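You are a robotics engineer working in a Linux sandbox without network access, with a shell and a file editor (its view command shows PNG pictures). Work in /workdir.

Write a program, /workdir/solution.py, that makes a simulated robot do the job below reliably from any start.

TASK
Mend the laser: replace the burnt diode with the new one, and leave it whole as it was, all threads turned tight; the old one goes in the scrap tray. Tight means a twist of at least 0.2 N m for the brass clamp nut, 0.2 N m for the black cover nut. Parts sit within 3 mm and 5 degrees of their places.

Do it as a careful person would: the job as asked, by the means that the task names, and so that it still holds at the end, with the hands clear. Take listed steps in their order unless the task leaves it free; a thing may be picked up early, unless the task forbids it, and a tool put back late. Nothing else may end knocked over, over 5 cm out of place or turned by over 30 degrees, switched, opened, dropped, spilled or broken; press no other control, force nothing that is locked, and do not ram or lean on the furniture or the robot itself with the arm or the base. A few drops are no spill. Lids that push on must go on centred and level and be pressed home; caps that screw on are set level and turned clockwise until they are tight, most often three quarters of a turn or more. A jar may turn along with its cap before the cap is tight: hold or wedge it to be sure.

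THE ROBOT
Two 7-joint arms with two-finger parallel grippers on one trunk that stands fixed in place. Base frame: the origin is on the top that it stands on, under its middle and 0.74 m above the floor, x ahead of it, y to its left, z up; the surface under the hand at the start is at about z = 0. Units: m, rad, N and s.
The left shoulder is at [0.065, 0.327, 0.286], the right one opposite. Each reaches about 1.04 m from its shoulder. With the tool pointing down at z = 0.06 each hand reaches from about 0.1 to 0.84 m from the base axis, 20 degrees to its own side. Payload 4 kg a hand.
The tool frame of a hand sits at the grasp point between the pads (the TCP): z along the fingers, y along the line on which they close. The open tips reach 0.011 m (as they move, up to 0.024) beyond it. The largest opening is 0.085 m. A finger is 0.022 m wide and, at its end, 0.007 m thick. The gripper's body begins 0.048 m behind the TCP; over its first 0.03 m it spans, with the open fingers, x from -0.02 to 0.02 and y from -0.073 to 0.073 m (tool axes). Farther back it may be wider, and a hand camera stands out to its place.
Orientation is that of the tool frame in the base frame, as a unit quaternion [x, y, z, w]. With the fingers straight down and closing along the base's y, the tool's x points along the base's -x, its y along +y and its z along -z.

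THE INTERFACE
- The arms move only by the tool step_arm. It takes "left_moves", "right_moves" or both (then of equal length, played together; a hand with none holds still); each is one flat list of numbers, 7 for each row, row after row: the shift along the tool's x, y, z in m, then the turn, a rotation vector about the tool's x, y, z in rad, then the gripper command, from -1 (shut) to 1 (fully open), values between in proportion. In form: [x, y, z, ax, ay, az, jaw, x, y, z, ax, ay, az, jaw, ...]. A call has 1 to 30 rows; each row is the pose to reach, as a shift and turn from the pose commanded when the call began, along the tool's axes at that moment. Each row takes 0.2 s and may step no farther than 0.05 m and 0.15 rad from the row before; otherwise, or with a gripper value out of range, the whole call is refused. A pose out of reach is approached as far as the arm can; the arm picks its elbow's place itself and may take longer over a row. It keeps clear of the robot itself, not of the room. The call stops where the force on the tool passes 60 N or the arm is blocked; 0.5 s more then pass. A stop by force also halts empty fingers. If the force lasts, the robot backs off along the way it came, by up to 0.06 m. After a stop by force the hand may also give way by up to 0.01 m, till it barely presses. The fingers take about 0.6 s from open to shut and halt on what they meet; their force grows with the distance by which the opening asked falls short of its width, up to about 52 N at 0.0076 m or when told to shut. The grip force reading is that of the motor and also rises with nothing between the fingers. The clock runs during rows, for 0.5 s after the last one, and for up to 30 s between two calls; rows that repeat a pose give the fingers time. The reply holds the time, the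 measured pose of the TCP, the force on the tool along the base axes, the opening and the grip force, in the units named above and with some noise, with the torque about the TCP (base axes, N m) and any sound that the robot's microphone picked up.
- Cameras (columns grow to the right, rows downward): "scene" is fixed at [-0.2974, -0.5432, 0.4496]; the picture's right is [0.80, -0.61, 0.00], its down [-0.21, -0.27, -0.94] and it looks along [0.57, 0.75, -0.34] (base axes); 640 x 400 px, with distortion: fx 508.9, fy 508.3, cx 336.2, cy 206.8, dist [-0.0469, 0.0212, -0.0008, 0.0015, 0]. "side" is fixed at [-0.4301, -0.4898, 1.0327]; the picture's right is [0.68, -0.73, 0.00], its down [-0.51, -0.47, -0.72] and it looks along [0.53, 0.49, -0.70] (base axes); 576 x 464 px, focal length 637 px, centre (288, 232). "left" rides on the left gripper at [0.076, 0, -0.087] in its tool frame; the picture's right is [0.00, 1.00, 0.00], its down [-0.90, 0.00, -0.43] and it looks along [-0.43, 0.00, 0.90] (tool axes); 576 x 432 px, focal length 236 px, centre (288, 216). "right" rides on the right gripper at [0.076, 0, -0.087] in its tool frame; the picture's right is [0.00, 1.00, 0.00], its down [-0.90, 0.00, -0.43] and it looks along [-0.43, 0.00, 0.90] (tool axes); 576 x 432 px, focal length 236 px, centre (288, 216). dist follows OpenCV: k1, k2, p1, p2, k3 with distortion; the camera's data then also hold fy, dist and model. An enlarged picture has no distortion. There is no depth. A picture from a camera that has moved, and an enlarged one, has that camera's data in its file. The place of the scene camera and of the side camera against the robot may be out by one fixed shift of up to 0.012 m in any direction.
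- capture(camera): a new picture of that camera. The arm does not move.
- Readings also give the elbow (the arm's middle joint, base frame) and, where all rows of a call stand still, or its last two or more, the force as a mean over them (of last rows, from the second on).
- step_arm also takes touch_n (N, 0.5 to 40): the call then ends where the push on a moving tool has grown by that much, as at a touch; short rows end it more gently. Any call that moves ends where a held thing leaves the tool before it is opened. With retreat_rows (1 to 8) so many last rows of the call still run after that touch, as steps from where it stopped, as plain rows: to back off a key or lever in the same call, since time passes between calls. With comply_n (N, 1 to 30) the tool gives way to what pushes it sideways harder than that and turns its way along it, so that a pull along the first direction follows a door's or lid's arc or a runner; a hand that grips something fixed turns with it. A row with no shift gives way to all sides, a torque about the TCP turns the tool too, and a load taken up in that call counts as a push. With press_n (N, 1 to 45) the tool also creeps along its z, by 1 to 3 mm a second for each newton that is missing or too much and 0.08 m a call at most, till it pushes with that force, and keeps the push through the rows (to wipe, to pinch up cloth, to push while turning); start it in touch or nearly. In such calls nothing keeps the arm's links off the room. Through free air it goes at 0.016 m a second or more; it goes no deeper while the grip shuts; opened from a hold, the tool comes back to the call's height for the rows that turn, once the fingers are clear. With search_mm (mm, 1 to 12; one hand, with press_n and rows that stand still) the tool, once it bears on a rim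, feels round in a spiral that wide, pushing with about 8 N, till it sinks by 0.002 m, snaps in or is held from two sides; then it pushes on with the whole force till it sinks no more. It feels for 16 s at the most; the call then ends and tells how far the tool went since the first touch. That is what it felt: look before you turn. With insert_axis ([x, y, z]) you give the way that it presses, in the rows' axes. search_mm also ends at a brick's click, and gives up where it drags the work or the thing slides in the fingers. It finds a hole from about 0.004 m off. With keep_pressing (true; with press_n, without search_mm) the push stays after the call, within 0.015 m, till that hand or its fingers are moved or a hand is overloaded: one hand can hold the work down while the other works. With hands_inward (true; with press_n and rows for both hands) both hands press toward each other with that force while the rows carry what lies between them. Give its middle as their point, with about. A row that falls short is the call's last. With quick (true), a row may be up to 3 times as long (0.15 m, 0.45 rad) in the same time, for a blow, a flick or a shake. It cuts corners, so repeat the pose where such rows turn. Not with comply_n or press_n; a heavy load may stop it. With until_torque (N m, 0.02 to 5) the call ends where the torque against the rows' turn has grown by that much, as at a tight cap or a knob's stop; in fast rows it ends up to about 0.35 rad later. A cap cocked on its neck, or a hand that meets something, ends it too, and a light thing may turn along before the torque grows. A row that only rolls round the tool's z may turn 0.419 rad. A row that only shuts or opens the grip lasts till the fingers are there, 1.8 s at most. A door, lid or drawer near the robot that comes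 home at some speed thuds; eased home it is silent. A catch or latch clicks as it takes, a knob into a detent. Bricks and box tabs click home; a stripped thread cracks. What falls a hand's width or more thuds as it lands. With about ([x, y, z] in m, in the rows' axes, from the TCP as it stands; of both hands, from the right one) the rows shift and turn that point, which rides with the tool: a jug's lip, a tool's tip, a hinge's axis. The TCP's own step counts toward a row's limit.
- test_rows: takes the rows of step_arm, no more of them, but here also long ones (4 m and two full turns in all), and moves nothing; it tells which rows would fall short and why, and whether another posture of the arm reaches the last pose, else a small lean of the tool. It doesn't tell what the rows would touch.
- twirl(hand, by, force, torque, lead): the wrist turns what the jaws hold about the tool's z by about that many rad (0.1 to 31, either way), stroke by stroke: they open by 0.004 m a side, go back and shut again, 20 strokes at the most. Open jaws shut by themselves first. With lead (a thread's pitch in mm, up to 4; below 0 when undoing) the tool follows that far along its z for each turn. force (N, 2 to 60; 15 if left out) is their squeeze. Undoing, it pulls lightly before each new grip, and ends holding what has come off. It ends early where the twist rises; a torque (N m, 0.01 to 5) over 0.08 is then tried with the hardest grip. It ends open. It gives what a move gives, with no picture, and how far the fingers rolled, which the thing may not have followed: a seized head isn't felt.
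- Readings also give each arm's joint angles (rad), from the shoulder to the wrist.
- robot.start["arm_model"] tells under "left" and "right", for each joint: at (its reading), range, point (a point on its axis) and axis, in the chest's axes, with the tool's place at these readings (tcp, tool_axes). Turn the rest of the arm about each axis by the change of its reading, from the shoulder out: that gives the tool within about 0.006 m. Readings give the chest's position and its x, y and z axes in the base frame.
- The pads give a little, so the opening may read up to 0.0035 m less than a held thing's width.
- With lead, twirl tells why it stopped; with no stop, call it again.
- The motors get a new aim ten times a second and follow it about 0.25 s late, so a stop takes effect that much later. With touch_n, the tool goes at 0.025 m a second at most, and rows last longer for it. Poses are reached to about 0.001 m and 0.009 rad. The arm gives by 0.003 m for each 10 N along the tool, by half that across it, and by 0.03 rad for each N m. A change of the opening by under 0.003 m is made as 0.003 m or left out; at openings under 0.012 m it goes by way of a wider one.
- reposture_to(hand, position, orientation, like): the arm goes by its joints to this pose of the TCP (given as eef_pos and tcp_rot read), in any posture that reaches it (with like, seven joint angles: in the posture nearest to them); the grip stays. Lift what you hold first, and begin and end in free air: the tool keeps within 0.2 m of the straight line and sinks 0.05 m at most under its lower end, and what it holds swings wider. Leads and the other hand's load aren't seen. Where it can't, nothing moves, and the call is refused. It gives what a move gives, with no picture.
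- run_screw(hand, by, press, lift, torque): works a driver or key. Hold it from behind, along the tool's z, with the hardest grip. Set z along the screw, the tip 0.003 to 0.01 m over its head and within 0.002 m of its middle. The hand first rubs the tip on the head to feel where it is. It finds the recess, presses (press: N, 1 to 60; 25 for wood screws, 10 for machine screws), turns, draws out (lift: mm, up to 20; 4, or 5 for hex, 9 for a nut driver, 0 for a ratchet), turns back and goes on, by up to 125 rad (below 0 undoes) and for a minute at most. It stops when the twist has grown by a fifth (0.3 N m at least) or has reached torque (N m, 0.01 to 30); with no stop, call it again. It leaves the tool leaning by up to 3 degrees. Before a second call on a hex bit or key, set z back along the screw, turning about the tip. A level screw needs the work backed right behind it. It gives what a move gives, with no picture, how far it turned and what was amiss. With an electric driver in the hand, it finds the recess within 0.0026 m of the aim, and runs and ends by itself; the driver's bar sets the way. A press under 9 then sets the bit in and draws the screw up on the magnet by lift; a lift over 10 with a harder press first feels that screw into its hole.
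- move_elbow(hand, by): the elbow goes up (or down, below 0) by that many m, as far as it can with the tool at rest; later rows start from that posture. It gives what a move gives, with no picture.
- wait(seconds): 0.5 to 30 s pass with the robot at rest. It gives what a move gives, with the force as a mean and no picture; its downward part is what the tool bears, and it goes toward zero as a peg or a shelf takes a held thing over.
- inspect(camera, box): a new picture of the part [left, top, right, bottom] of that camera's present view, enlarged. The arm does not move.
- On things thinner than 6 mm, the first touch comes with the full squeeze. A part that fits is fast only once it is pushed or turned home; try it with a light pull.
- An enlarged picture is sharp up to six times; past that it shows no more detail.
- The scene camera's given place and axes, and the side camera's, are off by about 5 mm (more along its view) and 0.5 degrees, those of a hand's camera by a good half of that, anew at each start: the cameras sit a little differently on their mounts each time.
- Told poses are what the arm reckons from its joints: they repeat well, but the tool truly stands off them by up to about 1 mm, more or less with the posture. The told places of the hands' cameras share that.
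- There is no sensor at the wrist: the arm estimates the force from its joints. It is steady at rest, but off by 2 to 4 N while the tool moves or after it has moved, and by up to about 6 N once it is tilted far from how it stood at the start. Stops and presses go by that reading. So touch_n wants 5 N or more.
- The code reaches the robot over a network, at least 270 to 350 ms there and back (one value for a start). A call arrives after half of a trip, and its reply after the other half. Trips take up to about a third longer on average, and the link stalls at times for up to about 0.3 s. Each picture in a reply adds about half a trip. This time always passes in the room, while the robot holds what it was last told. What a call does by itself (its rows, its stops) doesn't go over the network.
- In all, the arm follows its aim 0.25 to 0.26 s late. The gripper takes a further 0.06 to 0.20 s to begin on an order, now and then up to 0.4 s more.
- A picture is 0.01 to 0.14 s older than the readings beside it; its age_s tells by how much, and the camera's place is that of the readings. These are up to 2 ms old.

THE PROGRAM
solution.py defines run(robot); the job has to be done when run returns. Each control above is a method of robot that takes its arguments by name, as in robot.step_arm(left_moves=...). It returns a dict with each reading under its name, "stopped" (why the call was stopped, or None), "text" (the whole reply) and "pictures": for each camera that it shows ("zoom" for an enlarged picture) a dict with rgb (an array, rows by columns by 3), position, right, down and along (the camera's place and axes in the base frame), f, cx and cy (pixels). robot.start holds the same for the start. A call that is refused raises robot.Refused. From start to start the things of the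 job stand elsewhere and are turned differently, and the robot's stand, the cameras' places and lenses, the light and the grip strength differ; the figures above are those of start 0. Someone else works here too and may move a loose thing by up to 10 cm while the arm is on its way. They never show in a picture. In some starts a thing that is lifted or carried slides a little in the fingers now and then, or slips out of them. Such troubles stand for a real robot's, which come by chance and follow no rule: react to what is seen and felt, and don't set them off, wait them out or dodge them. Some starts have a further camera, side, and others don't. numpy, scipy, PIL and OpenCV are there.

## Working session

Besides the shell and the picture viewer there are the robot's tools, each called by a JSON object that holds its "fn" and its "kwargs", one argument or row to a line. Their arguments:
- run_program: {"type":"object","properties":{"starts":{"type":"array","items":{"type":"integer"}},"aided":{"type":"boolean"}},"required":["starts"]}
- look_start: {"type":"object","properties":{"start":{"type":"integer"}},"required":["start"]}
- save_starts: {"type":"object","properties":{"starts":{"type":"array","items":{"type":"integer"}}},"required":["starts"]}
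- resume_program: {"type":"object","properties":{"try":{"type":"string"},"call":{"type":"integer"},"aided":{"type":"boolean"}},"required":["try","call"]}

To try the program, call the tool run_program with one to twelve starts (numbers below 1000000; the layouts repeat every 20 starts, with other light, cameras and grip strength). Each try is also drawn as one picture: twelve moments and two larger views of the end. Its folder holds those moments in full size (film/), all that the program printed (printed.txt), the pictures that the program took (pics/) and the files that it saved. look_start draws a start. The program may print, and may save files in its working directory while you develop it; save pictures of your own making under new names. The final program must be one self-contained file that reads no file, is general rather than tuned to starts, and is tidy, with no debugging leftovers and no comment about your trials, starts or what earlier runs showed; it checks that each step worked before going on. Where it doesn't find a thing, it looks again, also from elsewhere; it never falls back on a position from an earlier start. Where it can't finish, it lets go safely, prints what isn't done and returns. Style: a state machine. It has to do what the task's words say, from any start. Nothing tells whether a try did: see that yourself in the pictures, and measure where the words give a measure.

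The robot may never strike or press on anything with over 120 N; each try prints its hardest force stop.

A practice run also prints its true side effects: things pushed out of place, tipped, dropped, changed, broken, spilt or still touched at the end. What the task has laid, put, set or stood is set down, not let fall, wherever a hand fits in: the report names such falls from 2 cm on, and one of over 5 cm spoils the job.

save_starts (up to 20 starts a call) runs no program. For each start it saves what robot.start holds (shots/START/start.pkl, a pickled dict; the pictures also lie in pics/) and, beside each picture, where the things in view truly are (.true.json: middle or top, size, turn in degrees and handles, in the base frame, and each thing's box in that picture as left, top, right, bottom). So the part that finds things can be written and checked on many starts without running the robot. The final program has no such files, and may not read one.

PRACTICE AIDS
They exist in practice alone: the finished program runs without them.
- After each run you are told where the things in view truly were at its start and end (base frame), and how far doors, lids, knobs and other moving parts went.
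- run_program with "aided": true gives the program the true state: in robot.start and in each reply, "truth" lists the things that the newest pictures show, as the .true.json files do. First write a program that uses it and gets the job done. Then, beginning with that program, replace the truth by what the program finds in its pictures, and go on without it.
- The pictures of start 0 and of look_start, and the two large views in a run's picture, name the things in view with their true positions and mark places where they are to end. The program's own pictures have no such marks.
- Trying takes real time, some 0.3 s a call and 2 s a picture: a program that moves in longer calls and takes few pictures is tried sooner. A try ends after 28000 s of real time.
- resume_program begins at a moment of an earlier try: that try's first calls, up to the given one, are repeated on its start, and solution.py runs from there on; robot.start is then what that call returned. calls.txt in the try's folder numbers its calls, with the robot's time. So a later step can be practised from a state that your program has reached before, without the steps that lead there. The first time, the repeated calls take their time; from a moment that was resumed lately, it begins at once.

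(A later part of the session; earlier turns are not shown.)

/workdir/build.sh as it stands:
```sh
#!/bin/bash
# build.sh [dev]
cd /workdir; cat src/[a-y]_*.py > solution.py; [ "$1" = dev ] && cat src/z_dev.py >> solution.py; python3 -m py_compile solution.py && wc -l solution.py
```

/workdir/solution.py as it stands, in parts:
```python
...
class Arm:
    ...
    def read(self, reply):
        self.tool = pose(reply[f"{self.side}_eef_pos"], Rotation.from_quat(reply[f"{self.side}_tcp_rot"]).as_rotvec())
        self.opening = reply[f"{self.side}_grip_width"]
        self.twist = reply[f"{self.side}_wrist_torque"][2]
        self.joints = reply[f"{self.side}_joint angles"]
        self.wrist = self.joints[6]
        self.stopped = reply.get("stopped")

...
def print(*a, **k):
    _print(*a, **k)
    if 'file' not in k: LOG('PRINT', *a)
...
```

{"fn": "run_program", "kwargs": {
  "starts": [410,47,59,219,512,513,514,515,516,517,518,511],
  "aided": true
}}

```text
start 410: the program ran to its end; ended at 1686 s after 993 calls; force stops 0; side effects: none; picture: runs/050_start410/film.png
truly, at the start (base frame, m): diode middle [0.378, -0.024, 0.008], turned -179.0 degrees; red laser cover middle [0.26, 0.12, 0.07], turned -90.0 degrees; black cover nut middle [0.26, 0.188, 0.11], turned -90.0 degrees; black cover nut middle [0.26, 0.052, 0.11], turned -90.0 degrees; scrap tray top [0.195, -0.09, 0.004], turned -26.0 degrees; laser leaflet middle [0.536, 0.112, 0.133], turned -87.0 degrees; diode keeper middle [0.35, -0.115, 0.01], turned -90.0 degrees; scrap tray middle [0.195, -0.09, 0.013], turned 154.0 degrees
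truly, at the end (base frame, m): diode middle [0.277, 0.137, 0.042], turned -90.0 degrees; red laser cover middle [0.261, 0.12, 0.069], turned -90.0 degrees; black cover nut middle [0.26, 0.188, 0.11], turned -94.0 degrees; black cover nut middle [0.26, 0.052, 0.11], turned -95.0 degrees; burnt diode middle [0.201, -0.084, 0.012], turned 61.0 degrees; scrap tray top [0.195, -0.09, 0.004], turned -26.0 degrees; scrap tray middle [0.195, -0.09, 0.013], turned 154.0 degrees; laser leaflet middle [0.536, 0.112, 0.133], turned -87.0 degrees; diode keeper middle [0.35, -0.115, 0.01], turned -90.0 degrees
park: the black cover nut is not in the fingers
park: the heat shield is not in the fingers
the laser is mended
time 1685.8 calls 993 pics 91 cpu 45

start 47: the program ran to its end; ended at 1672 s after 1014 calls; force stops 0; side effects: none; picture: runs/050_start47/film.png
truly, at the start (base frame, m): diode middle [0.339, 0.15, 0.008], turned 71.0 degrees; red laser cover middle [0.21, 0.22, 0.07], turned -90.0 degrees; black cover nut middle [0.21, 0.288, 0.11], turned -90.0 degrees; black cover nut middle [0.21, 0.152, 0.11], turned -90.0 degrees; scrap tray top [0.162, -0.032, 0.004], turned 71.0 degrees; laser leaflet middle [0.49, 0.122, 0.133], turned -94.0 degrees; diode keeper middle [0.3, -0.015, 0.01], turned -90.0 degrees; scrap tray middle [0.162, -0.032, 0.013], turned -109.0 degrees
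truly, at the end (base frame, m): diode middle [0.228, 0.237, 0.042], turned -90.0 degrees; red laser cover middle [0.21, 0.22, 0.069], turned -90.0 degrees; black cover nut middle [0.21, 0.288, 0.11], turned -34.0 degrees; black cover nut middle [0.21, 0.152, 0.11], turned -91.0 degrees; burnt diode middle [0.164, -0.025, 0.012], turned 71.0 degrees; scrap tray top [0.162, -0.032, 0.004], turned 71.0 degrees; scrap tray middle [0.162, -0.032, 0.013], turned -109.0 degrees; laser leaflet middle [0.49, 0.122, 0.133], turned -94.0 degrees; diode keeper middle [0.3, -0.015, 0.01], turned -90.0 degrees
the laser is mended
time 1671.4 calls 1014 pics 76 cpu 27

start 59: the program ran to its end; ended at 1739 s after 1004 calls; force stops 0; side effects: none; picture: runs/050_start59/film.png
truly, at the start (base frame, m): diode middle [0.255, -0.06, 0.008], turned 157.0 degrees; red laser cover middle [0.26, 0.17, 0.07], turned -90.0 degrees; black cover nut middle [0.26, 0.238, 0.11], turned -90.0 degrees; black cover nut middle [0.26, 0.102, 0.11], turned -90.0 degrees; scrap tray top [0.092, -0.163, 0.004], turned 128.0 degrees; diode keeper middle [0.35, -0.065, 0.01], turned -90.0 degrees; laser leaflet middle [0.503, 0.238, 0.133], turned -75.0 degrees; scrap tray middle [0.092, -0.163, 0.013], turned -52.0 degrees
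truly, at the end (base frame, m): diode middle [0.277, 0.187, 0.042], turned -90.0 degrees; red laser cover middle [0.26, 0.17, 0.069], turned -89.0 degrees; black cover nut middle [0.26, 0.238, 0.11], turned -96.0 degrees; black cover nut middle [0.26, 0.102, 0.11], turned -95.0 degrees; scrap tray top [0.092, -0.163, 0.004], turned 128.0 degrees; laser leaflet middle [0.503, 0.238, 0.133], turned -75.0 degrees; diode keeper middle [0.35, -0.065, 0.01], turned -90.0 degrees; scrap tray middle [0.092, -0.163, 0.013], turned -52.0 degrees
lift: the burnt diode is not in the fingers
the laser is mended
time 1738.9 calls 1004 pics 85 cpu 34

start 219: the program ran to its end; ended at 2085 s after 1189 calls; force stops 0; side effects: none; picture: runs/050_start219/film.png
truly, at the start (base frame, m): diode middle [0.255, -0.06, 0.008], turned 157.0 degrees; red laser cover middle [0.26, 0.17, 0.07], turned -90.0 degrees; black cover nut middle [0.26, 0.238, 0.11], turned -90.0 degrees; black cover nut middle [0.26, 0.102, 0.11], turned -90.0 degrees; scrap tray top [0.092, -0.163, 0.004], turned 128.0 degrees; laser leaflet middle [0.503, 0.238, 0.133], turned -75.0 degrees; diode keeper middle [0.35, -0.065, 0.01], turned -90.0 degrees
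truly, at the end (base frame, m): diode middle [0.278, 0.186, 0.042], turned -90.0 degrees; red laser cover middle [0.26, 0.17, 0.069], turned -90.0 degrees; black cover nut middle [0.26, 0.238, 0.11], turned -108.0 degrees; black cover nut middle [0.26, 0.102, 0.11], turned -74.0 degrees; burnt diode middle [0.093, -0.153, 0.012], turned 79.0 degrees; scrap tray top [0.092, -0.163, 0.004], turned 128.0 degrees; laser leaflet middle [0.503, 0.238, 0.133], turned -75.0 degrees; diode keeper middle [0.35, -0.065, 0.01], turned -90.0 degrees; scrap tray middle [0.092, -0.163, 0.013], turned -52.0 degrees
park: the red cover is not in the fingers
fit: the brass clamp nut is not in the fingers
fit: the brass clamp nut needs another grip
fit: the black cover nut is not in the fingers
fit: the black cover nut is not in the fingers
grasp: the way is not free
fit: the black cover nut is not in the fingers
the laser is mended
time 2084.4 calls 1189 pics 153 cpu 87

start 512: the program ran to its end; ended at 1638 s after 931 calls; force stops 0; side effects: none; picture: runs/050_start512/film.png
truly, at the start (base frame, m): diode middle [0.23, 0.03, 0.008], turned 50.0 degrees; red laser cover middle [0.31, 0.17, 0.07], turned -90.0 degrees; black cover nut middle [0.31, 0.238, 0.11], turned -90.0 degrees; black cover nut middle [0.31, 0.102, 0.11], turned -90.0 degrees; scrap tray top [0.254, -0.212, 0.004], turned 87.0 degrees; diode keeper middle [0.4, -0.065, 0.01], turned -90.0 degrees; laser leaflet middle [0.557, 0.275, 0.133], turned -87.0 degrees; scrap tray middle [0.254, -0.212, 0.013], turned -93.0 degrees
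truly, at the end (base frame, m): diode middle [0.328, 0.187, 0.042], turned -90.0 degrees; red laser cover middle [0.309, 0.17, 0.069], turned -90.0 degrees; black cover nut middle [0.31, 0.238, 0.11], turned -93.0 degrees; black cover nut middle [0.31, 0.102, 0.11], turned -95.0 degrees; burnt diode middle [0.265, -0.215, 0.012], turned 31.0 degrees; scrap tray top [0.254, -0.211, 0.004], turned 87.0 degrees; diode keeper middle [0.4, -0.065, 0.01], turned -90.0 degrees; laser leaflet middle [0.557, 0.275, 0.133], turned -87.0 degrees; scrap tray middle [0.254, -0.211, 0.013], turned -93.0 degrees
lift: the clamp bar is not in the fingers
grasp: the clamp bar is no longer there
the laser is mended
time 1638.1 calls 931 pics 95 cpu 44

start 513: the program ran to its end; ended at 1627 s after 927 calls; force stops 0; side effects: none; picture: runs/050_start513/film.png
truly, at the start (base frame, m): diode middle [0.279, -0.047, 0.012], turned 140.0 degrees; red laser cover middle [0.21, 0.17, 0.07], turned -90.0 degrees; black cover nut middle [0.21, 0.238, 0.11], turned -90.0 degrees; black cover nut middle [0.21, 0.102, 0.11], turned -90.0 degrees; scrap tray top [0.225, -0.184, 0.004], turned 95.0 degrees; diode keeper middle [0.215, -0.027, 0.01], turned -109.0 degrees; laser leaflet middle [0.458, 0.222, 0.133], turned -75.0 degrees; scrap tray middle [0.225, -0.184, 0.013], turned -85.0 degrees
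truly, at the end (base frame, m): diode middle [0.228, 0.187, 0.042], turned -90.0 degrees; red laser cover middle [0.21, 0.17, 0.069], turned -90.0 degrees; black cover nut middle [0.21, 0.238, 0.11], turned -96.0 degrees; black cover nut middle [0.21, 0.102, 0.11], turned -98.0 degrees; burnt diode middle [0.232, -0.18, 0.012], turned 41.0 degrees; scrap tray top [0.225, -0.184, 0.004], turned 95.0 degrees; diode keeper middle [0.215, -0.027, 0.01], turned -109.0 degrees; laser leaflet middle [0.458, 0.222, 0.133], turned -75.0 degrees; scrap tray middle [0.225, -0.184, 0.013], turned -85.0 degrees
fit: the new diode needs another grip
the laser is mended
time 1626.9 calls 927 pics 85 cpu 39

start 514: the program ran to its end; ended at 1645 s after 1005 calls; force stops 0; side effects: none; picture: runs/050_start514/film.png
truly, at the start (base frame, m): diode middle [0.295, -0.025, 0.008], turned -23.0 degrees; red laser cover middle [0.26, 0.12, 0.07], turned -90.0 degrees; black cover nut middle [0.26, 0.188, 0.11], turned -90.0 degrees; black cover nut middle [0.26, 0.052, 0.11], turned -90.0 degrees; scrap tray top [0.116, -0.112, 0.004], turned 83.0 degrees; laser leaflet middle [0.503, 0.192, 0.133], turned -97.0 degrees; diode keeper middle [0.35, -0.115, 0.01], turned -90.0 degrees; scrap tray middle [0.116, -0.112, 0.013], turned -97.0 degrees
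truly, at the end (base frame, m): diode middle [0.278, 0.137, 0.042], turned -90.0 degrees; red laser cover middle [0.261, 0.12, 0.069], turned -90.0 degrees; black cover nut middle [0.26, 0.188, 0.11], turned -92.0 degrees; black cover nut middle [0.26, 0.052, 0.11], turned -96.0 degrees; burnt diode middle [0.122, -0.105, 0.012], turned 75.0 degrees; scrap tray top [0.117, -0.112, 0.004], turned 83.0 degrees; laser leaflet middle [0.503, 0.192, 0.133], turned -97.0 degrees; diode keeper middle [0.35, -0.115, 0.01], turned -90.0 degrees; scrap tray middle [0.117, -0.112, 0.013], turned -97.0 degrees
the laser is mended
time 1645.2 calls 1005 pics 76 cpu 29

start 515: the program ran to its end; ended at 1607 s after 888 calls; force stops 0; side effects: none; picture: runs/050_start515/film.png
truly, at the start (base frame, m): diode middle [0.312, -0.171, 0.008], turned 138.0 degrees; red laser cover middle [0.26, 0.12, 0.07], turned -90.0 degrees; black cover nut middle [0.26, 0.188, 0.11], turned -90.0 degrees; black cover nut middle [0.26, 0.052, 0.11], turned -90.0 degrees; scrap tray top [0.18, -0.152, 0.004], turned 74.0 degrees; laser leaflet middle [0.475, 0.213, 0.133], turned -84.0 degrees; diode keeper middle [0.36, -0.124, 0.01], turned -118.0 degrees; scrap tray middle [0.18, -0.152, 0.013], turned -106.0 degrees
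truly, at the end (base frame, m): diode middle [0.278, 0.136, 0.042], turned -90.0 degrees; red laser cover middle [0.261, 0.12, 0.069], turned -90.0 degrees; black cover nut middle [0.26, 0.188, 0.11], turned -95.0 degrees; black cover nut middle [0.26, 0.052, 0.11], turned -94.0 degrees; burnt diode middle [0.185, -0.143, 0.012], turned 56.0 degrees; scrap tray top [0.18, -0.152, 0.004], turned 74.0 degrees; laser leaflet middle [0.475, 0.213, 0.133], turned -84.0 degrees; diode keeper middle [0.36, -0.124, 0.01], turned -118.0 degrees; scrap tray middle [0.18, -0.152, 0.013], turned -106.0 degrees
the laser is mended
time 1606.9 calls 888 pics 74 cpu 30

start 516: the program ran to its end; ended at 1501 s after 884 calls; force stops 0; side effects: none; picture: runs/050_start516/film.png
truly, at the start (base frame, m): diode middle [0.421, -0.012, 0.008], turned 121.0 degrees; red laser cover middle [0.31, 0.07, 0.07], turned -90.0 degrees; black cover nut middle [0.31, 0.138, 0.11], turned -90.0 degrees; black cover nut middle [0.31, 0.002, 0.11], turned -90.0 degrees; scrap tray top [0.177, -0.185, 0.004], turned 77.0 degrees; diode keeper middle [0.4, -0.165, 0.01], turned -90.0 degrees; laser leaflet middle [0.601, 0.003, 0.133], turned -90.0 degrees; scrap tray middle [0.177, -0.185, 0.013], turned -103.0 degrees
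truly, at the end (base frame, m): diode middle [0.327, 0.087, 0.042], turned -90.0 degrees; red laser cover middle [0.31, 0.069, 0.07], turned -90.0 degrees; black cover nut middle [0.31, 0.138, 0.11], turned -89.0 degrees; black cover nut middle [0.31, 0.002, 0.11], turned -90.0 degrees; burnt diode middle [0.181, -0.178, 0.012], turned 51.0 degrees; scrap tray top [0.177, -0.185, 0.004], turned 77.0 degrees; diode keeper middle [0.4, -0.165, 0.01], turned -90.0 degrees; laser leaflet middle [0.601, 0.003, 0.133], turned -90.0 degrees; scrap tray middle [0.177, -0.185, 0.013], turned -103.0 degrees
the laser is mended
time 1501.1 calls 884 pics 78 cpu 29

start 517: the program ran to its end; ended at 1627 s after 928 calls; force stops 0; side effects: none; picture: runs/050_start517/film.png
truly, at the start (base frame, m): diode middle [0.362, 0.107, 0.008], turned -151.0 degrees; red laser cover middle [0.26, 0.22, 0.07], turned -90.0 degrees; black cover nut middle [0.26, 0.288, 0.11], turned -90.0 degrees; black cover nut middle [0.26, 0.152, 0.11], turned -90.0 degrees; scrap tray top [0.203, 0.033, 0.004], turned -31.0 degrees; diode keeper middle [0.35, -0.015, 0.01], turned -90.0 degrees; scrap tray middle [0.203, 0.033, 0.013], turned 149.0 degrees; laser leaflet middle [0.525, 0.278, 0.133], turned -90.0 degrees
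truly, at the end (base frame, m): diode middle [0.278, 0.237, 0.042], turned -90.0 degrees; red laser cover middle [0.26, 0.221, 0.069], turned -90.0 degrees; black cover nut middle [0.26, 0.288, 0.11], turned -97.0 degrees; black cover nut middle [0.26, 0.152, 0.11], turned -99.0 degrees; burnt diode middle [0.206, 0.041, 0.012], turned 69.0 degrees; scrap tray top [0.203, 0.033, 0.004], turned -31.0 degrees; scrap tray middle [0.203, 0.033, 0.013], turned 149.0 degrees; diode keeper middle [0.35, -0.015, 0.01], turned -90.0 degrees; laser leaflet middle [0.525, 0.278, 0.133], turned -90.0 degrees
fit: the new diode needs another grip
the laser is mended
time 1626.3 calls 928 pics 78 cpu 31

start 518: the program ran to its end; ended at 1594 s after 941 calls; force stops 0; side effects: none; picture: runs/050_start518/film.png
truly, at the start (base frame, m): diode middle [0.455, 0.026, 0.008], turned 136.0 degrees; red laser cover middle [0.31, 0.17, 0.07], turned -90.0 degrees; black cover nut middle [0.31, 0.238, 0.11], turned -90.0 degrees; black cover nut middle [0.31, 0.102, 0.11], turned -90.0 degrees; scrap tray top [0.189, -0.13, 0.004], turned 106.0 degrees; diode keeper middle [0.4, -0.065, 0.01], turned -90.0 degrees; laser leaflet middle [0.619, 0.17, 0.133], turned -90.0 degrees; scrap tray middle [0.189, -0.13, 0.013], turned -74.0 degrees
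truly, at the end (base frame, m): diode middle [0.328, 0.186, 0.042], turned -89.0 degrees; red laser cover middle [0.31, 0.17, 0.069], turned -90.0 degrees; black cover nut middle [0.31, 0.238, 0.11], turned -96.0 degrees; black cover nut middle [0.31, 0.102, 0.11], turned -97.0 degrees; burnt diode middle [0.194, -0.123, 0.012], turned 57.0 degrees; scrap tray top [0.189, -0.129, 0.004], turned 106.0 degrees; diode keeper middle [0.4, -0.065, 0.01], turned -90.0 degrees; laser leaflet middle [0.619, 0.17, 0.133], turned -90.0 degrees; scrap tray middle [0.189, -0.129, 0.013], turned -74.0 degrees
lift: the heat shield is not in the fingers
the laser is mended
time 1594.2 calls 941 pics 82 cpu 35

start 511: the program ran to its end; ended at 1611 s after 944 calls; force stops 0; side effects: none; picture: runs/050_start511/film.png
truly, at the start (base frame, m): diode middle [0.204, 0.136, 0.008], turned -9.0 degrees; red laser cover middle [0.31, 0.17, 0.07], turned -90.0 degrees; black cover nut middle [0.31, 0.238, 0.11], turned -90.0 degrees; black cover nut middle [0.31, 0.102, 0.11], turned -90.0 degrees; scrap tray top [0.212, -0.126, 0.004], turned 116.0 degrees; diode keeper middle [0.4, -0.065, 0.01], turned -90.0 degrees; laser leaflet middle [0.544, 0.253, 0.133], turned -77.0 degrees; scrap tray middle [0.212, -0.126, 0.013], turned -64.0 degrees
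truly, at the end (base frame, m): diode middle [0.328, 0.187, 0.042], turned -90.0 degrees; red laser cover middle [0.311, 0.17, 0.069], turned -90.0 degrees; black cover nut middle [0.31, 0.238, 0.11], turned -96.0 degrees; black cover nut middle [0.31, 0.102, 0.11], turned -99.0 degrees; burnt diode middle [0.215, -0.118, 0.012], turned 54.0 degrees; scrap tray top [0.212, -0.126, 0.004], turned 116.0 degrees; laser leaflet middle [0.544, 0.253, 0.133], turned -77.0 degrees; diode keeper middle [0.4, -0.065, 0.01], turned -90.0 degrees; scrap tray middle [0.212, -0.126, 0.013], turned -64.0 degrees
the laser is mended
time 1611.3 calls 944 pics 82 cpu 31
```

```bash
cd /workdir; for r in runs/050_*; do echo -n "$r "; grep -o "TURN_TIGHT [0-9.]*" $r/log.txt | cut -d' ' -f2 | tr '\n' ' '; echo; done; cat v/t28.py | head -30; n=$(grep -n "TIGHTEN black" runs/050_start47/log.txt | head -1 | cut -d: -f1); sed -n "$n,\$p" runs/050_start47/log.txt | sed '/CHECK/q' | cut -c1-130 | tail -42; grep -A3 "CHECK burnt" runs/050_start59/log.txt | cut -c1-200
```

```text
runs/050_start219 0.348 0.392 0.377 
runs/050_start410 0.000 0.388 0.545 0.395 
runs/050_start47 0.000 0.466 0.446 0.396 
runs/050_start511 0.000 0.555 0.481 0.440 
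runs/050_start512 0.480 0.505 0.372 
runs/050_start513 0.528 0.492 0.454 
runs/050_start514 0.576 0.000 0.000 0.435 0.374 
runs/050_start515 0.526 0.455 0.452 
runs/050_start516 0.412 0.315 0.366 
runs/050_start517 0.452 0.484 0.395 
runs/050_start518 0.398 0.429 0.390 
runs/050_start59 0.000 0.421 0.490 0.422 
import re,glob,sys,collections
# nut yaw: at start, after tightening
for r in sorted(sum((glob.glob(f'runs/{a}_start*') for a in sys.argv[1:]),[])):
    L=open(r+'/log.txt').read().split('\n'); out=[]; st=None; tt=[]
    for l in L:
        m=re.match(r'\[\d+ \d+\] ([A-Z]{3,}) (.*) at \(',l)
        if m:
            prev=st; st=m.groups()
            if st[0]=='TIGHTEN': tt=[]
        m=re.search(r'TURN_TIGHT ([-\d.]+)',l)
        if m: tt.append(m.group(1))
        m=re.search(r'see#.*nut.*truth \[.*\] ([-\d.]+)',l)
        if m and st[0]=='CHECK' and prev[0]=='TIGHTEN': out.append(f"{st[1][:5]} {float(m.group(1)):5.0f} ({tt[-1][:4]} n{len(tt)})")
    print(r[5:].ljust(14),' | '.join(out))
[792 1288] TIGHTEN black cover nut at (210.5,288.6,137.2|y-99.7 t179.3) w 0.0251
[793 1288]     test row 7, 8, 9, 10, 11, 12, 13 (row 7: the arm would meet the other arm; short by 0.026 m and 0.157 rad; another 
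[796 1292]     roll 2.64->2.64 z 136.5 aim 134.3 w 0.0251 tw 0.35 q7 -2.155 [0.0, -3.3, 4.4] elb 0.485
[797 1294]     pull 0.0 -7.9 False
[803 1306]     roll 3.52->3.52 z 137.2 aim 136.7 w 0.0257 tw 0.01 q7 -2.147 [0.2, -1.0, 1.5] elb 0.483
[809 1320]     roll 3.52->3.52 z 136.2 aim 135.9 w 0.026 tw 0.22 q7 -2.15 [-0.4, -3.2, 1.7] elb 0.4821
[815 1334]     roll 3.52->3.52 z 135.6 aim 135.5 w 0.0257 tw 0.1 q7 -2.161 [-0.2, -3.0, 0.1] elb 0.486
[821 1345]     roll 3.52->3.52 z 135.0 aim 134.9 w 0.0251 tw 0.22 q7 -2.147 [-0.3, -5.1, 1.6] elb 0.4832
[827 1358]     roll 3.52->3.52 z 134.4 aim 134.2 w 0.0257 tw 0.21 q7 -2.152 [0.6, -1.1, 0.5] elb 0.487
[833 1370]     roll 3.52->3.53 z 133.9 aim 133.7 w 0.026 tw 0.06 q7 -2.149 [-1.3, -5.1, -0.5] elb 0.4829
[839 1383]     roll 3.52->3.52 z 133.1 aim 133.1 w 0.0257 tw 0.14 q7 -2.15 [0.4, -1.4, 1.2] elb 0.4909
[845 1396]     roll 3.52->3.52 z 132.1 aim 132.3 w 0.0257 tw 0.26 q7 -2.122 [2.1, -1.6, 1.1] elb 0.479
[851 1410]     roll 3.52->3.52 z 132.1 aim 132.0 w 0.026 tw 0.05 q7 -2.642 [0.2, -1.1, 0.8] elb 0.5372
[857 1425]     roll 3.52->3.52 z 131.4 aim 131.4 w 0.0257 tw 0.18 q7 -2.817 [-0.5, -1.5, 1.0] elb 0.517
[863 1435]     stop row 3 the torque grew by the amount asked; the commanded pos [0.2099, 0.2885, 0.1315] w 0.0251 [-1.0, -0.6, 1.
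[863 1435]     roll 3.52->0.40 z 131.5 aim 131.5 w 0.0251 tw 0.11 q7 0.096 [-1.0, -0.6, 1.0] elb 0.4579
[872 1445]   steady -0.033
[874 1447]     roll 0.04->0.03 z 131.5 aim 131.5 w 0.0257 tw 0.23 q7 0.445 [1.5, -0.8, 0.8] elb 0.447
[875 1448]     roll 0.04->0.04 z 131.4 aim 131.5 w 0.0257 tw 0.35 q7 0.407 [0.5, -0.3, 1.2] elb 0.4478
[876 1449]     roll 0.04->0.04 z 131.4 aim 131.5 w 0.026 tw 0.24 q7 0.367 [-0.5, -0.6, 1.2] elb 0.449
[877 1450]     roll 0.04->0.04 z 131.4 aim 131.5 w 0.026 tw 0.34 q7 0.33 [0.8, -0.4, 1.6] elb 0.449
[878 1451]     roll 0.04->0.04 z 131.3 aim 131.5 w 0.026 tw 0.47 q7 0.297 [0.6, -0.2, 1.3] elb 0.4499
[879 1452]     roll 0.04->0.04 z 131.3 aim 131.5 w 0.026 tw 0.48 q7 0.258 [0.2, -0.8, 1.1] elb 0.451
[880 1453]     roll 0.04->0.04 z 131.2 aim 131.5 w 0.026 tw 0.47 q7 0.216 [-0.4, -0.9, 1.0] elb 0.4519
[881 1455]     roll 0.04->0.04 z 131.3 aim 131.5 w 0.0257 tw 0.31 q7 0.175 [0.3, 0.6, -1.2] elb 0.4541
[882 1456]     roll 0.04->0.04 z 131.4 aim 131.5 w 0.0257 tw 0.38 q7 0.138 [0.5, 0.6, -1.8] elb 0.4548
[883 1457]     roll 0.04->0.04 z 131.5 aim 131.5 w 0.0257 tw 0.22 q7 0.098 [0.6, -0.5, -0.8] elb 0.456
[884 1458]     roll 0.04->0.03 z 131.5 aim 131.5 w 0.0251 tw 0.37 q7 0.066 [1.2, 0.1, 0.6] elb 0.4559
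[885 1459]     roll 0.04->0.05 z 131.6 aim 131.5 w 0.0251 tw 0.19 q7 0.016 [1.1, 0.3, 0.4] elb 0.454
[886 1460]     roll 0.04->0.03 z 131.6 aim 131.5 w 0.0251 tw 0.51 q7 -0.014 [1.8, -0.8, 0.9] elb 0.455
[887 1461]     roll 0.04->0.04 z 131.7 aim 131.5 w 0.0251 tw 0.55 q7 -0.054 [2.5, -0.2, 0.4] elb 0.4561
[888 1462]     roll 0.04->0.04 z 131.7 aim 131.5 w 0.0257 tw 0.54 q7 -0.089 [2.1, -0.3, 0.5] elb 0.457
[893 1468]   steady 0.208
[893 1468]   TURN_TIGHT 0.446
[894 1470] CHECK black cover nut at (210.3,287.9,167.0|y-83.0 t179.7) w 0.0353
[430 811] CHECK burnt diode at (97.3,-146.7,67.9|y78.3 t153.7) w 0.0244
[431 811]   see#48 burnt diode (96.1,-151.6,11.0|y168.2 t0.0)  [0.81] truth [0.096, -0.152, 0.012] 78.0 15
[431 811] NEXT burnt diode at (97.3,-146.7,67.9|y78.3 t153.7) w 0.0244
[431 811] FIND new diode at (97.3,-146.7,67.9|y78.3 t153.7) w 0.0244
```

```bash
cd /workdir; python3 v/t28.py 050 041 039; grep "see#.*black" runs/050_start47/log.txt | cut -c1-170
```

```text
039_start400   brass  -143 (0.32 n3) | black   -98 (0.43 n2) | black   -88 (0.45 n3)
039_start401   brass  -132 (0.36 n1) | black   -90 (0.46 n1) | black  -102 (0.49 n2)
039_start403   brass  -122 (0.37 n1) | black    10 (0.41 n1) | black   -86 (0.29 n1)
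039_start404   brass  -142 (0.33 n1) | black   150 (0.35 n1) | black   173 (0.33 n2)
039_start407   brass  -135 (0.36 n2) | black   -41 (0.30 n1) | black   -99 (0.36 n1)
039_start409   brass  -123 (0.31 n1) | black   -95 (0.47 n2) | black   -87 (0.27 n1)
039_start410   brass  -133 (0.41 n2) | black     5 (0.29 n1) | black   -90 (0.35 n1)
039_start412   brass  -131 (0.43 n1) | black   -92 (0.36 n1) | black   -95 (0.52 n2)
039_start415   brass  -130 (0.32 n1) | black   -91 (0.43 n1) | black  -179 (0.33 n1)
039_start416   brass  -129 (0.37 n1) | black  -177 (0.37 n1) | black   -89 (0.40 n1)
039_start417   brass  -138 (0.51 n1) | black   -83 (0.30 n2) | black   -98 (0.29 n1)
039_start422   brass   125 (0.39 n2) | black   -39 (0.40 n3) | black   -94 (0.36 n1)
041_start31    brass  -142 (0.49 n1) | black   -98 (0.44 n2) | black   -97 (0.50 n2)
041_start403   brass  -138 (0.51 n1) | black     8 (0.48 n1) | black   -94 (0.44 n1)
041_start409   brass  -141 (0.54 n2) | black  -100 (0.50 n1) | black   -96 (0.33 n1)
041_start410   
041_start412   brass  -139 (0.45 n1) | black   -89 (0.48 n1) | black   -96 (0.32 n1)
041_start417   brass  -141 (0.54 n2) | black   -95 (0.59 n1) | black   -96 (0.51 n1)
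041_start422   brass   133 (0.50 n1) | black   -34 (0.41 n2) | black   -95 (0.60 n1)
041_start433   brass   128 (0.48 n3) | black   -97 (0.40 n1) | black   -97 (0.48 n1)
041_start434   brass   -83 (0.43 n1) | black   -98 (0.54 n3) | black   -98 (0.52 n1)
041_start438   brass  -141 (0.49 n1) | black   -98 (0.40 n1) | black   -99 (0.43 n1)
041_start439   brass   135 (0.44 n1) | black   -91 (0.40 n1) | black   180 (0.43 n1)
041_start441   brass  -139 (0.50 n1) | black   -93 (0.49 n1) | black   -97 (0.52 n1)
050_start219   brass  -135 (0.34 n1) | black  -108 (0.39 n1) | black   -74 (0.37 n1)
050_start410   brass  -143 (0.38 n2) | black   -94 (0.54 n1) | black   -95 (0.39 n1)
050_start47    brass  -135 (0.46 n2) | black   -34 (0.44 n1) | black   -91 (0.39 n1)
050_start511   brass  -141 (0.55 n2) | black   -96 (0.48 n1) | black   -99 (0.44 n1)
050_start512   brass  -138 (0.48 n1) | black   -93 (0.50 n1) | black   -95 (0.37 n1)
050_start513   brass  -140 (0.52 n1) | black   -96 (0.49 n1) | black   -98 (0.45 n1)
050_start514   brass  -139 (0.57 n1) | black   -92 (0.43 n3) | black   -96 (0.37 n1)
050_start515   brass  -139 (0.52 n1) | black   -95 (0.45 n1) | black   -94 (0.45 n1)
050_start516   brass  -136 (0.41 n1) | black   -89 (0.31 n1) | black   -90 (0.36 n1)
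050_start517   brass  -141 (0.45 n1) | black   -97 (0.48 n1) | black   -99 (0.39 n1)
050_start518   brass   131 (0.39 n1) | black   -96 (0.42 n1) | black   -97 (0.39 n1)
050_start59    brass  -147 (0.42 n2) | black   -96 (0.49 n1) | black   -95 (0.42 n1)
[29 55]   see#11 black cover nut (210.5,152.3,103.2|y-0.1 t0.3) off(0.3,0.1,0.2|y-0.0 t0.3) [0.96] truth [0.21, 0.152, 0.11] -90.0 0
[34 60]   see#12 black cover nut (210.5,152.3,102.9|y-0.1 t0.4) off(0.3,0.1,-0.1|y-0.0 t0.4) [0.88] truth [0.21, 0.152, 0.11] -90.0 0
[108 216]   see#14 black cover nut (390.4,-154.7,0.2|y-89.8 t0.0)  [0.9] truth [0.39, -0.155, 0.008] -44.0 0
[111 223]   see#15 black cover nut (210.1,288.5,103.5|y-0.1 t0.3) off(-0.2,0.3,0.5|y0.0 t0.3) [1.0] truth [0.21, 0.288, 0.11] -90.0 0
[116 227]   see#16 black cover nut (210.3,288.6,103.3|y-0.1 t0.4) off(-0.0,0.4,0.3|y0.0 t0.4) [1.0] truth [0.21, 0.288, 0.11] -90.0 0
[229 426]   see#18 black cover nut (270.4,-154.5,0.2|y-90.0 t0.4)  [0.93] truth [0.27, -0.155, 0.008] 23.0 0
[765 1254]   see#67 black cover nut (270.5,-154.3,1.0|y-90.0 t0.6)  [0.98] truth [0.27, -0.155, 0.008] 23.0 0
[770 1259]   see#68 black cover nut (270.4,-154.6,0.1|y-90.0 t0.4)  [0.91] truth [0.27, -0.155, 0.008] 23.0 0
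[895 1470]   see#71 black cover nut (210.1,288.5,103.4|y-82.3 t0.5) off(-0.3,0.2,0.4|y-82.2 t0.5) [0.97] truth [0.21, 0.288, 0.11] -34.0 0
[898 1475]   see#72 black cover nut (390.5,-154.6,1.0|y-89.8 t0.4)  [0.98] truth [0.39, -0.155, 0.008] -44.0 0
[903 1480]   see#73 black cover nut (390.4,-154.7,-0.0|y-89.8 t0.4)  [0.87] truth [0.39, -0.155, 0.008] -44.0 0
[1013 1669]   see#76 black cover nut (210.2,152.4,102.2|y39.6 t0.3) off(-0.3,0.2,-0.8|y39.7 t0.3) [0.93] truth [0.21, 0.152, 0.11] -91.0 0
```

```bash
cd /workdir; cp -r src v/src_050; ls devcfg.py 2>&1; ./build.sh; grep -n "open(\|pickle\|DEV\|truth\|import os" solution.py; awk 'length>120' solution.py | wc -l; md5sum solution.py; python3 - <<'E'
import ast,re,collections
s=open('/workdir/solution.py').read(); t=ast.parse(s)
names=[n.name for n in ast.walk(t) if isinstance(n,(ast.FunctionDef,ast.ClassDef))]+[x.id for n in t.body if isinstance(n,ast.Assign) for y in n.targets for x in ast.walk(y) if isinstance(x,ast.Name)]
print([n for n in set(names) if len(re.findall(r'\b'+n+r'\b',s))<2])
E
```

```text
ls: cannot access 'devcfg.py': No such file or directory
1902 solution.py
0
3d55c66254b3069e0e96147c80eb6d24  solution.py
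['survey', 'calibrate', 'tighten', 'loosen', 'check', 'grasp', 'park']
```

{"fn": "run_program", "kwargs": {
  "starts": [2100,2101,2102,2103,2112,2113,2114,2115,2116,2117,2118,2119]
}}

```text
start 2100: the program ran to its end; ended at 1713 s after 1001 calls; force stops 0; side effects: none; picture: runs/051_start2100/film.png
truly, at the start (base frame, m): diode middle [0.314, -0.091, 0.008], turned -100.0 degrees; red laser cover middle [0.21, 0.12, 0.07], turned -90.0 degrees; black cover nut middle [0.21, 0.188, 0.11], turned -90.0 degrees; black cover nut middle [0.21, 0.052, 0.11], turned -90.0 degrees; scrap tray top [0.14, -0.095, 0.004], turned 117.0 degrees; laser leaflet middle [0.481, 0.195, 0.133], turned -95.0 degrees; diode keeper middle [0.346, -0.158, 0.01], turned -57.0 degrees; scrap tray middle [0.14, -0.095, 0.013], turned -63.0 degrees
truly, at the end (base frame, m): diode middle [0.228, 0.137, 0.042], turned -90.0 degrees; red laser cover middle [0.211, 0.121, 0.069], turned -90.0 degrees; black cover nut middle [0.21, 0.188, 0.11], turned -99.0 degrees; black cover nut middle [0.21, 0.052, 0.11], turned -90.0 degrees; burnt diode middle [0.142, -0.088, 0.012], turned 71.0 degrees; scrap tray top [0.14, -0.095, 0.004], turned 117.0 degrees; scrap tray middle [0.14, -0.095, 0.013], turned -63.0 degrees; laser leaflet middle [0.481, 0.195, 0.133], turned -95.0 degrees; diode keeper middle [0.346, -0.158, 0.01], turned -57.0 degrees
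the laser is mended

start 2101: the program ran to its end; ended at 1671 s after 947 calls; force stops 0; side effects: none; picture: runs/051_start2101/film.png
truly, at the start (base frame, m): diode middle [0.348, 0.021, 0.008], turned -96.0 degrees; red laser cover middle [0.21, 0.17, 0.07], turned -90.0 degrees; black cover nut middle [0.21, 0.238, 0.11], turned -90.0 degrees; black cover nut middle [0.21, 0.102, 0.11], turned -90.0 degrees; scrap tray top [0.258, -0.2, 0.004], turned 54.0 degrees; laser leaflet middle [0.474, 0.296, 0.133], turned -93.0 degrees; diode keeper middle [0.3, -0.065, 0.01], turned -90.0 degrees; scrap tray middle [0.258, -0.2, 0.013], turned -126.0 degrees
truly, at the end (base frame, m): diode middle [0.227, 0.187, 0.042], turned -90.0 degrees; red laser cover middle [0.21, 0.169, 0.07], turned -90.0 degrees; black cover nut middle [0.21, 0.238, 0.11], turned -85.0 degrees; black cover nut middle [0.21, 0.102, 0.11], turned -94.0 degrees; burnt diode middle [0.268, -0.196, 0.012], turned 34.0 degrees; scrap tray top [0.258, -0.2, 0.004], turned 54.0 degrees; diode keeper middle [0.3, -0.065, 0.01], turned -90.0 degrees; laser leaflet middle [0.474, 0.296, 0.133], turned -93.0 degrees; scrap tray middle [0.258, -0.2, 0.013], turned -126.0 degrees
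the laser is mended

start 2102: the program ran to its end; ended at 1660 s after 974 calls; force stops 0; side effects: none; picture: runs/051_start2102/film.png
truly, at the start (base frame, m): diode middle [0.347, 0.019, 0.008], turned 178.0 degrees; red laser cover middle [0.21, 0.22, 0.07], turned -90.0 degrees; black cover nut middle [0.21, 0.288, 0.11], turned -90.0 degrees; black cover nut middle [0.21, 0.152, 0.11], turned -90.0 degrees; scrap tray top [0.149, 0.021, 0.004], turned 50.0 degrees; diode keeper middle [0.308, -0.042, 0.01], turned -78.0 degrees; laser leaflet middle [0.495, 0.236, 0.133], turned -91.0 degrees; scrap tray middle [0.149, 0.021, 0.013], turned -130.0 degrees
truly, at the end (base frame, m): diode middle [0.228, 0.236, 0.042], turned -90.0 degrees; red laser cover middle [0.21, 0.22, 0.069], turned -89.0 degrees; black cover nut middle [0.21, 0.288, 0.11], turned -35.0 degrees; black cover nut middle [0.21, 0.152, 0.11], turned -98.0 degrees; burnt diode middle [0.157, 0.027, 0.012], turned 76.0 degrees; scrap tray top [0.149, 0.021, 0.004], turned 50.0 degrees; scrap tray middle [0.149, 0.021, 0.013], turned -130.0 degrees; laser leaflet middle [0.495, 0.236, 0.133], turned -91.0 degrees; diode keeper middle [0.308, -0.042, 0.01], turned -78.0 degrees
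the laser is mended

start 2103: the program ran to its end; ended at 1776 s after 1070 calls; force stops 0; side effects: none; picture: runs/051_start2103/film.png
truly, at the start (base frame, m): diode middle [0.147, -0.071, 0.008], turned 54.0 degrees; red laser cover middle [0.16, 0.17, 0.07], turned -90.0 degrees; black cover nut middle [0.16, 0.238, 0.11], turned -90.0 degrees; black cover nut middle [0.16, 0.102, 0.11], turned -90.0 degrees; scrap tray top [0.035, -0.196, 0.004], turned 121.0 degrees; laser leaflet middle [0.367, 0.288, 0.133], turned -90.0 degrees; diode keeper middle [0.25, -0.065, 0.01], turned -90.0 degrees
truly, at the end (base frame, m): diode middle [0.177, 0.186, 0.042], turned -90.0 degrees; red laser cover middle [0.16, 0.17, 0.069], turned -90.0 degrees; black cover nut middle [0.16, 0.238, 0.11], turned 11.0 degrees; black cover nut middle [0.16, 0.102, 0.11], turned 176.0 degrees; burnt diode middle [0.036, -0.189, 0.012], turned 100.0 degrees; scrap tray top [0.035, -0.196, 0.004], turned 121.0 degrees; laser leaflet middle [0.367, 0.288, 0.133], turned -90.0 degrees; diode keeper middle [0.25, -0.065, 0.01], turned -90.0 degrees; scrap tray middle [0.035, -0.196, 0.013], turned -59.0 degrees
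the laser is mended

start 2112: the program ran to its end; ended at 1651 s after 942 calls; force stops 0; side effects: none; picture: runs/051_start2112/film.png
truly, at the start (base frame, m): diode middle [0.23, 0.03, 0.008], turned 50.0 degrees; red laser cover middle [0.31, 0.17, 0.07], turned -90.0 degrees; black cover nut middle [0.31, 0.238, 0.11], turned -90.0 degrees; black cover nut middle [0.31, 0.102, 0.11], turned -90.0 degrees; scrap tray top [0.254, -0.212, 0.004], turned 87.0 degrees; diode keeper middle [0.4, -0.065, 0.01], turned -90.0 degrees; laser leaflet middle [0.558, 0.275, 0.133], turned -87.0 degrees; scrap tray middle [0.254, -0.212, 0.013], turned -93.0 degrees
truly, at the end (base frame, m): diode middle [0.328, 0.186, 0.042], turned -91.0 degrees; red laser cover middle [0.31, 0.171, 0.069], turned -90.0 degrees; black cover nut middle [0.31, 0.238, 0.11], turned -93.0 degrees; black cover nut middle [0.31, 0.102, 0.11], turned -96.0 degrees; burnt diode middle [0.263, -0.209, 0.012], turned 31.0 degrees; scrap tray top [0.254, -0.212, 0.004], turned 87.0 degrees; diode keeper middle [0.4, -0.065, 0.01], turned -90.0 degrees; laser leaflet middle [0.558, 0.275, 0.133], turned -87.0 degrees; scrap tray middle [0.254, -0.212, 0.013], turned -93.0 degrees
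fit: the new diode needs another grip
the laser is mended

start 2113: the program ran to its end; ended at 1567 s after 905 calls; force stops 0; side effects: none; picture: runs/051_start2113/film.png
truly, at the start (base frame, m): diode middle [0.279, -0.047, 0.012], turned 140.0 degrees; red laser cover middle [0.21, 0.17, 0.07], turned -90.0 degrees; black cover nut middle [0.21, 0.238, 0.11], turned -90.0 degrees; black cover nut middle [0.21, 0.102, 0.11], turned -90.0 degrees; scrap tray top [0.225, -0.184, 0.004], turned 95.0 degrees; laser leaflet middle [0.458, 0.222, 0.133], turned -75.0 degrees; diode keeper middle [0.215, -0.027, 0.01], turned -109.0 degrees; scrap tray middle [0.225, -0.184, 0.013], turned -85.0 degrees
truly, at the end (base frame, m): diode middle [0.228, 0.186, 0.042], turned -90.0 degrees; red laser cover middle [0.21, 0.171, 0.069], turned -90.0 degrees; black cover nut middle [0.21, 0.238, 0.11], turned -94.0 degrees; black cover nut middle [0.21, 0.102, 0.11], turned -93.0 degrees; burnt diode middle [0.234, -0.178, 0.012], turned 42.0 degrees; scrap tray top [0.225, -0.184, 0.004], turned 95.0 degrees; diode keeper middle [0.215, -0.027, 0.01], turned -109.0 degrees; laser leaflet middle [0.458, 0.222, 0.133], turned -75.0 degrees; scrap tray middle [0.225, -0.184, 0.013], turned -85.0 degrees
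grasp: the brass clamp nut is no longer there
the laser is mended

start 2114: the program ran to its end; ended at 1621 s after 945 calls; force stops 0; side effects: none; picture: runs/051_start2114/film.png
truly, at the start (base frame, m): diode middle [0.295, -0.025, 0.008], turned -23.0 degrees; red laser cover middle [0.26, 0.12, 0.07], turned -90.0 degrees; black cover nut middle [0.26, 0.188, 0.11], turned -90.0 degrees; black cover nut middle [0.26, 0.052, 0.11], turned -90.0 degrees; scrap tray top [0.116, -0.112, 0.004], turned 83.0 degrees; laser leaflet middle [0.503, 0.192, 0.133], turned -97.0 degrees; diode keeper middle [0.35, -0.115, 0.01], turned -90.0 degrees
truly, at the end (base frame, m): diode middle [0.278, 0.137, 0.042], turned -90.0 degrees; red laser cover middle [0.26, 0.121, 0.069], turned -90.0 degrees; black cover nut middle [0.26, 0.188, 0.11], turned -96.0 degrees; black cover nut middle [0.26, 0.052, 0.11], turned -97.0 degrees; burnt diode middle [0.113, -0.102, 0.012], turned 76.0 degrees; scrap tray top [0.116, -0.112, 0.004], turned 83.0 degrees; laser leaflet middle [0.503, 0.192, 0.133], turned -97.0 degrees; diode keeper middle [0.35, -0.115, 0.01], turned -90.0 degrees; scrap tray middle [0.116, -0.112, 0.013], turned -97.0 degrees
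grasp: the new diode is no longer there
the laser is mended

start 2115: the program ran to its end; ended at 1606 s after 947 calls; force stops 0; side effects: none; picture: runs/051_start2115/film.png
truly, at the start (base frame, m): diode middle [0.312, -0.171, 0.008], turned 138.0 degrees; red laser cover middle [0.26, 0.12, 0.07], turned -90.0 degrees; black cover nut middle [0.26, 0.188, 0.11], turned -90.0 degrees; black cover nut middle [0.26, 0.052, 0.11], turned -90.0 degrees; scrap tray top [0.18, -0.152, 0.004], turned 74.0 degrees; laser leaflet middle [0.475, 0.213, 0.133], turned -84.0 degrees; diode keeper middle [0.36, -0.124, 0.01], turned -118.0 degrees; scrap tray middle [0.18, -0.152, 0.013], turned -106.0 degrees
truly, at the end (base frame, m): diode middle [0.277, 0.137, 0.042], turned -90.0 degrees; red laser cover middle [0.26, 0.12, 0.069], turned -90.0 degrees; black cover nut middle [0.26, 0.188, 0.11], turned -92.0 degrees; black cover nut middle [0.26, 0.052, 0.11], turned -93.0 degrees; burnt diode middle [0.183, -0.141, 0.012], turned 57.0 degrees; scrap tray top [0.18, -0.152, 0.004], turned 74.0 degrees; laser leaflet middle [0.475, 0.213, 0.133], turned -84.0 degrees; diode keeper middle [0.36, -0.124, 0.01], turned -118.0 degrees; scrap tray middle [0.18, -0.152, 0.013], turned -106.0 degrees
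park: the heat shield is not in the fingers
the laser is mended

start 2116: the program ran to its end; ended at 1715 s after 1023 calls; force stops 0; side effects: none; picture: runs/051_start2116/film.png
truly, at the start (base frame, m): diode middle [0.421, -0.012, 0.008], turned 121.0 degrees; red laser cover middle [0.31, 0.07, 0.07], turned -90.0 degrees; black cover nut middle [0.31, 0.138, 0.11], turned -90.0 degrees; black cover nut middle [0.31, 0.002, 0.11], turned -90.0 degrees; scrap tray top [0.177, -0.185, 0.004], turned 77.0 degrees; laser leaflet middle [0.601, 0.003, 0.133], turned -90.0 degrees; diode keeper middle [0.4, -0.165, 0.01], turned -90.0 degrees; scrap tray middle [0.177, -0.185, 0.013], turned -103.0 degrees
truly, at the end (base frame, m): diode middle [0.328, 0.087, 0.042], turned -90.0 degrees; red laser cover middle [0.311, 0.07, 0.069], turned -90.0 degrees; black cover nut middle [0.31, 0.138, 0.11], turned -96.0 degrees; black cover nut middle [0.31, 0.002, 0.11], turned -75.0 degrees; scrap tray top [0.177, -0.185, 0.004], turned 77.0 degrees; diode keeper middle [0.4, -0.165, 0.01], turned -90.0 degrees; laser leaflet middle [0.601, 0.003, 0.133], turned -90.0 degrees; scrap tray middle [0.177, -0.185, 0.013], turned -103.0 degrees
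park: the black cover nut is not in the fingers
the laser is mended

start 2117: the program ran to its end; ended at 1627 s after 950 calls; force stops 0; side effects: none; picture: runs/051_start2117/film.png
truly, at the start (base frame, m): diode middle [0.362, 0.107, 0.008], turned -151.0 degrees; red laser cover middle [0.26, 0.22, 0.07], turned -90.0 degrees; black cover nut middle [0.26, 0.288, 0.11], turned -90.0 degrees; black cover nut middle [0.26, 0.152, 0.11], turned -90.0 degrees; scrap tray top [0.203, 0.033, 0.004], turned -31.0 degrees; diode keeper middle [0.35, -0.015, 0.01], turned -90.0 degrees; laser leaflet middle [0.525, 0.279, 0.133], turned -90.0 degrees; scrap tray middle [0.203, 0.033, 0.013], turned 149.0 degrees
truly, at the end (base frame, m): diode middle [0.277, 0.237, 0.042], turned -90.0 degrees; red laser cover middle [0.261, 0.22, 0.069], turned -90.0 degrees; black cover nut middle [0.26, 0.288, 0.11], turned 173.0 degrees; black cover nut middle [0.26, 0.152, 0.11], turned -99.0 degrees; burnt diode middle [0.21, 0.04, 0.012], turned 69.0 degrees; scrap tray top [0.203, 0.033, 0.004], turned -31.0 degrees; scrap tray middle [0.203, 0.033, 0.013], turned 149.0 degrees; diode keeper middle [0.35, -0.015, 0.01], turned -90.0 degrees; laser leaflet middle [0.525, 0.279, 0.133], turned -90.0 degrees
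the laser is mended

start 2118: the program ran to its end; ended at 1791 s after 1088 calls; force stops 0; side effects: none; picture: runs/051_start2118/film.png
truly, at the start (base frame, m): diode middle [0.455, 0.026, 0.008], turned 136.0 degrees; red laser cover middle [0.31, 0.17, 0.07], turned -90.0 degrees; black cover nut middle [0.31, 0.238, 0.11], turned -90.0 degrees; black cover nut middle [0.31, 0.102, 0.11], turned -90.0 degrees; scrap tray top [0.189, -0.13, 0.004], turned 106.0 degrees; diode keeper middle [0.4, -0.065, 0.01], turned -90.0 degrees; laser leaflet middle [0.619, 0.17, 0.133], turned -90.0 degrees
truly, at the end (base frame, m): diode middle [0.327, 0.187, 0.042], turned -90.0 degrees; red laser cover middle [0.31, 0.171, 0.069], turned -90.0 degrees; black cover nut middle [0.31, 0.238, 0.11], turned -96.0 degrees; black cover nut middle [0.31, 0.102, 0.11], turned -101.0 degrees; burnt diode middle [0.191, -0.122, 0.012], turned 57.0 degrees; scrap tray top [0.189, -0.13, 0.004], turned 106.0 degrees; diode keeper middle [0.4, -0.065, 0.01], turned -90.0 degrees; laser leaflet middle [0.619, 0.17, 0.133], turned -90.0 degrees; scrap tray middle [0.189, -0.13, 0.013], turned -74.0 degrees
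fit: the heat shield is not in the fingers
the laser is mended

start 2119: the program ran to its end; ended at 1731 s after 1072 calls; force stops 0; side effects: none; picture: runs/051_start2119/film.png
truly, at the start (base frame, m): diode middle [0.255, -0.06, 0.008], turned 157.0 degrees; red laser cover middle [0.26, 0.17, 0.07], turned -90.0 degrees; black cover nut middle [0.26, 0.238, 0.11], turned -90.0 degrees; black cover nut middle [0.26, 0.102, 0.11], turned -90.0 degrees; scrap tray top [0.092, -0.163, 0.004], turned 128.0 degrees; diode keeper middle [0.35, -0.065, 0.01], turned -90.0 degrees; laser leaflet middle [0.503, 0.238, 0.133], turned -75.0 degrees; scrap tray middle [0.092, -0.163, 0.013], turned -52.0 degrees
truly, at the end (base frame, m): diode middle [0.278, 0.187, 0.042], turned -90.0 degrees; red laser cover middle [0.26, 0.17, 0.069], turned -90.0 degrees; black cover nut middle [0.26, 0.238, 0.11], turned -96.0 degrees; black cover nut middle [0.26, 0.102, 0.11], turned -97.0 degrees; scrap tray top [0.092, -0.163, 0.004], turned 128.0 degrees; laser leaflet middle [0.503, 0.238, 0.133], turned -75.0 degrees; diode keeper middle [0.35, -0.065, 0.01], turned -90.0 degrees; scrap tray middle [0.092, -0.163, 0.013], turned -52.0 degrees
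the laser is mended
```

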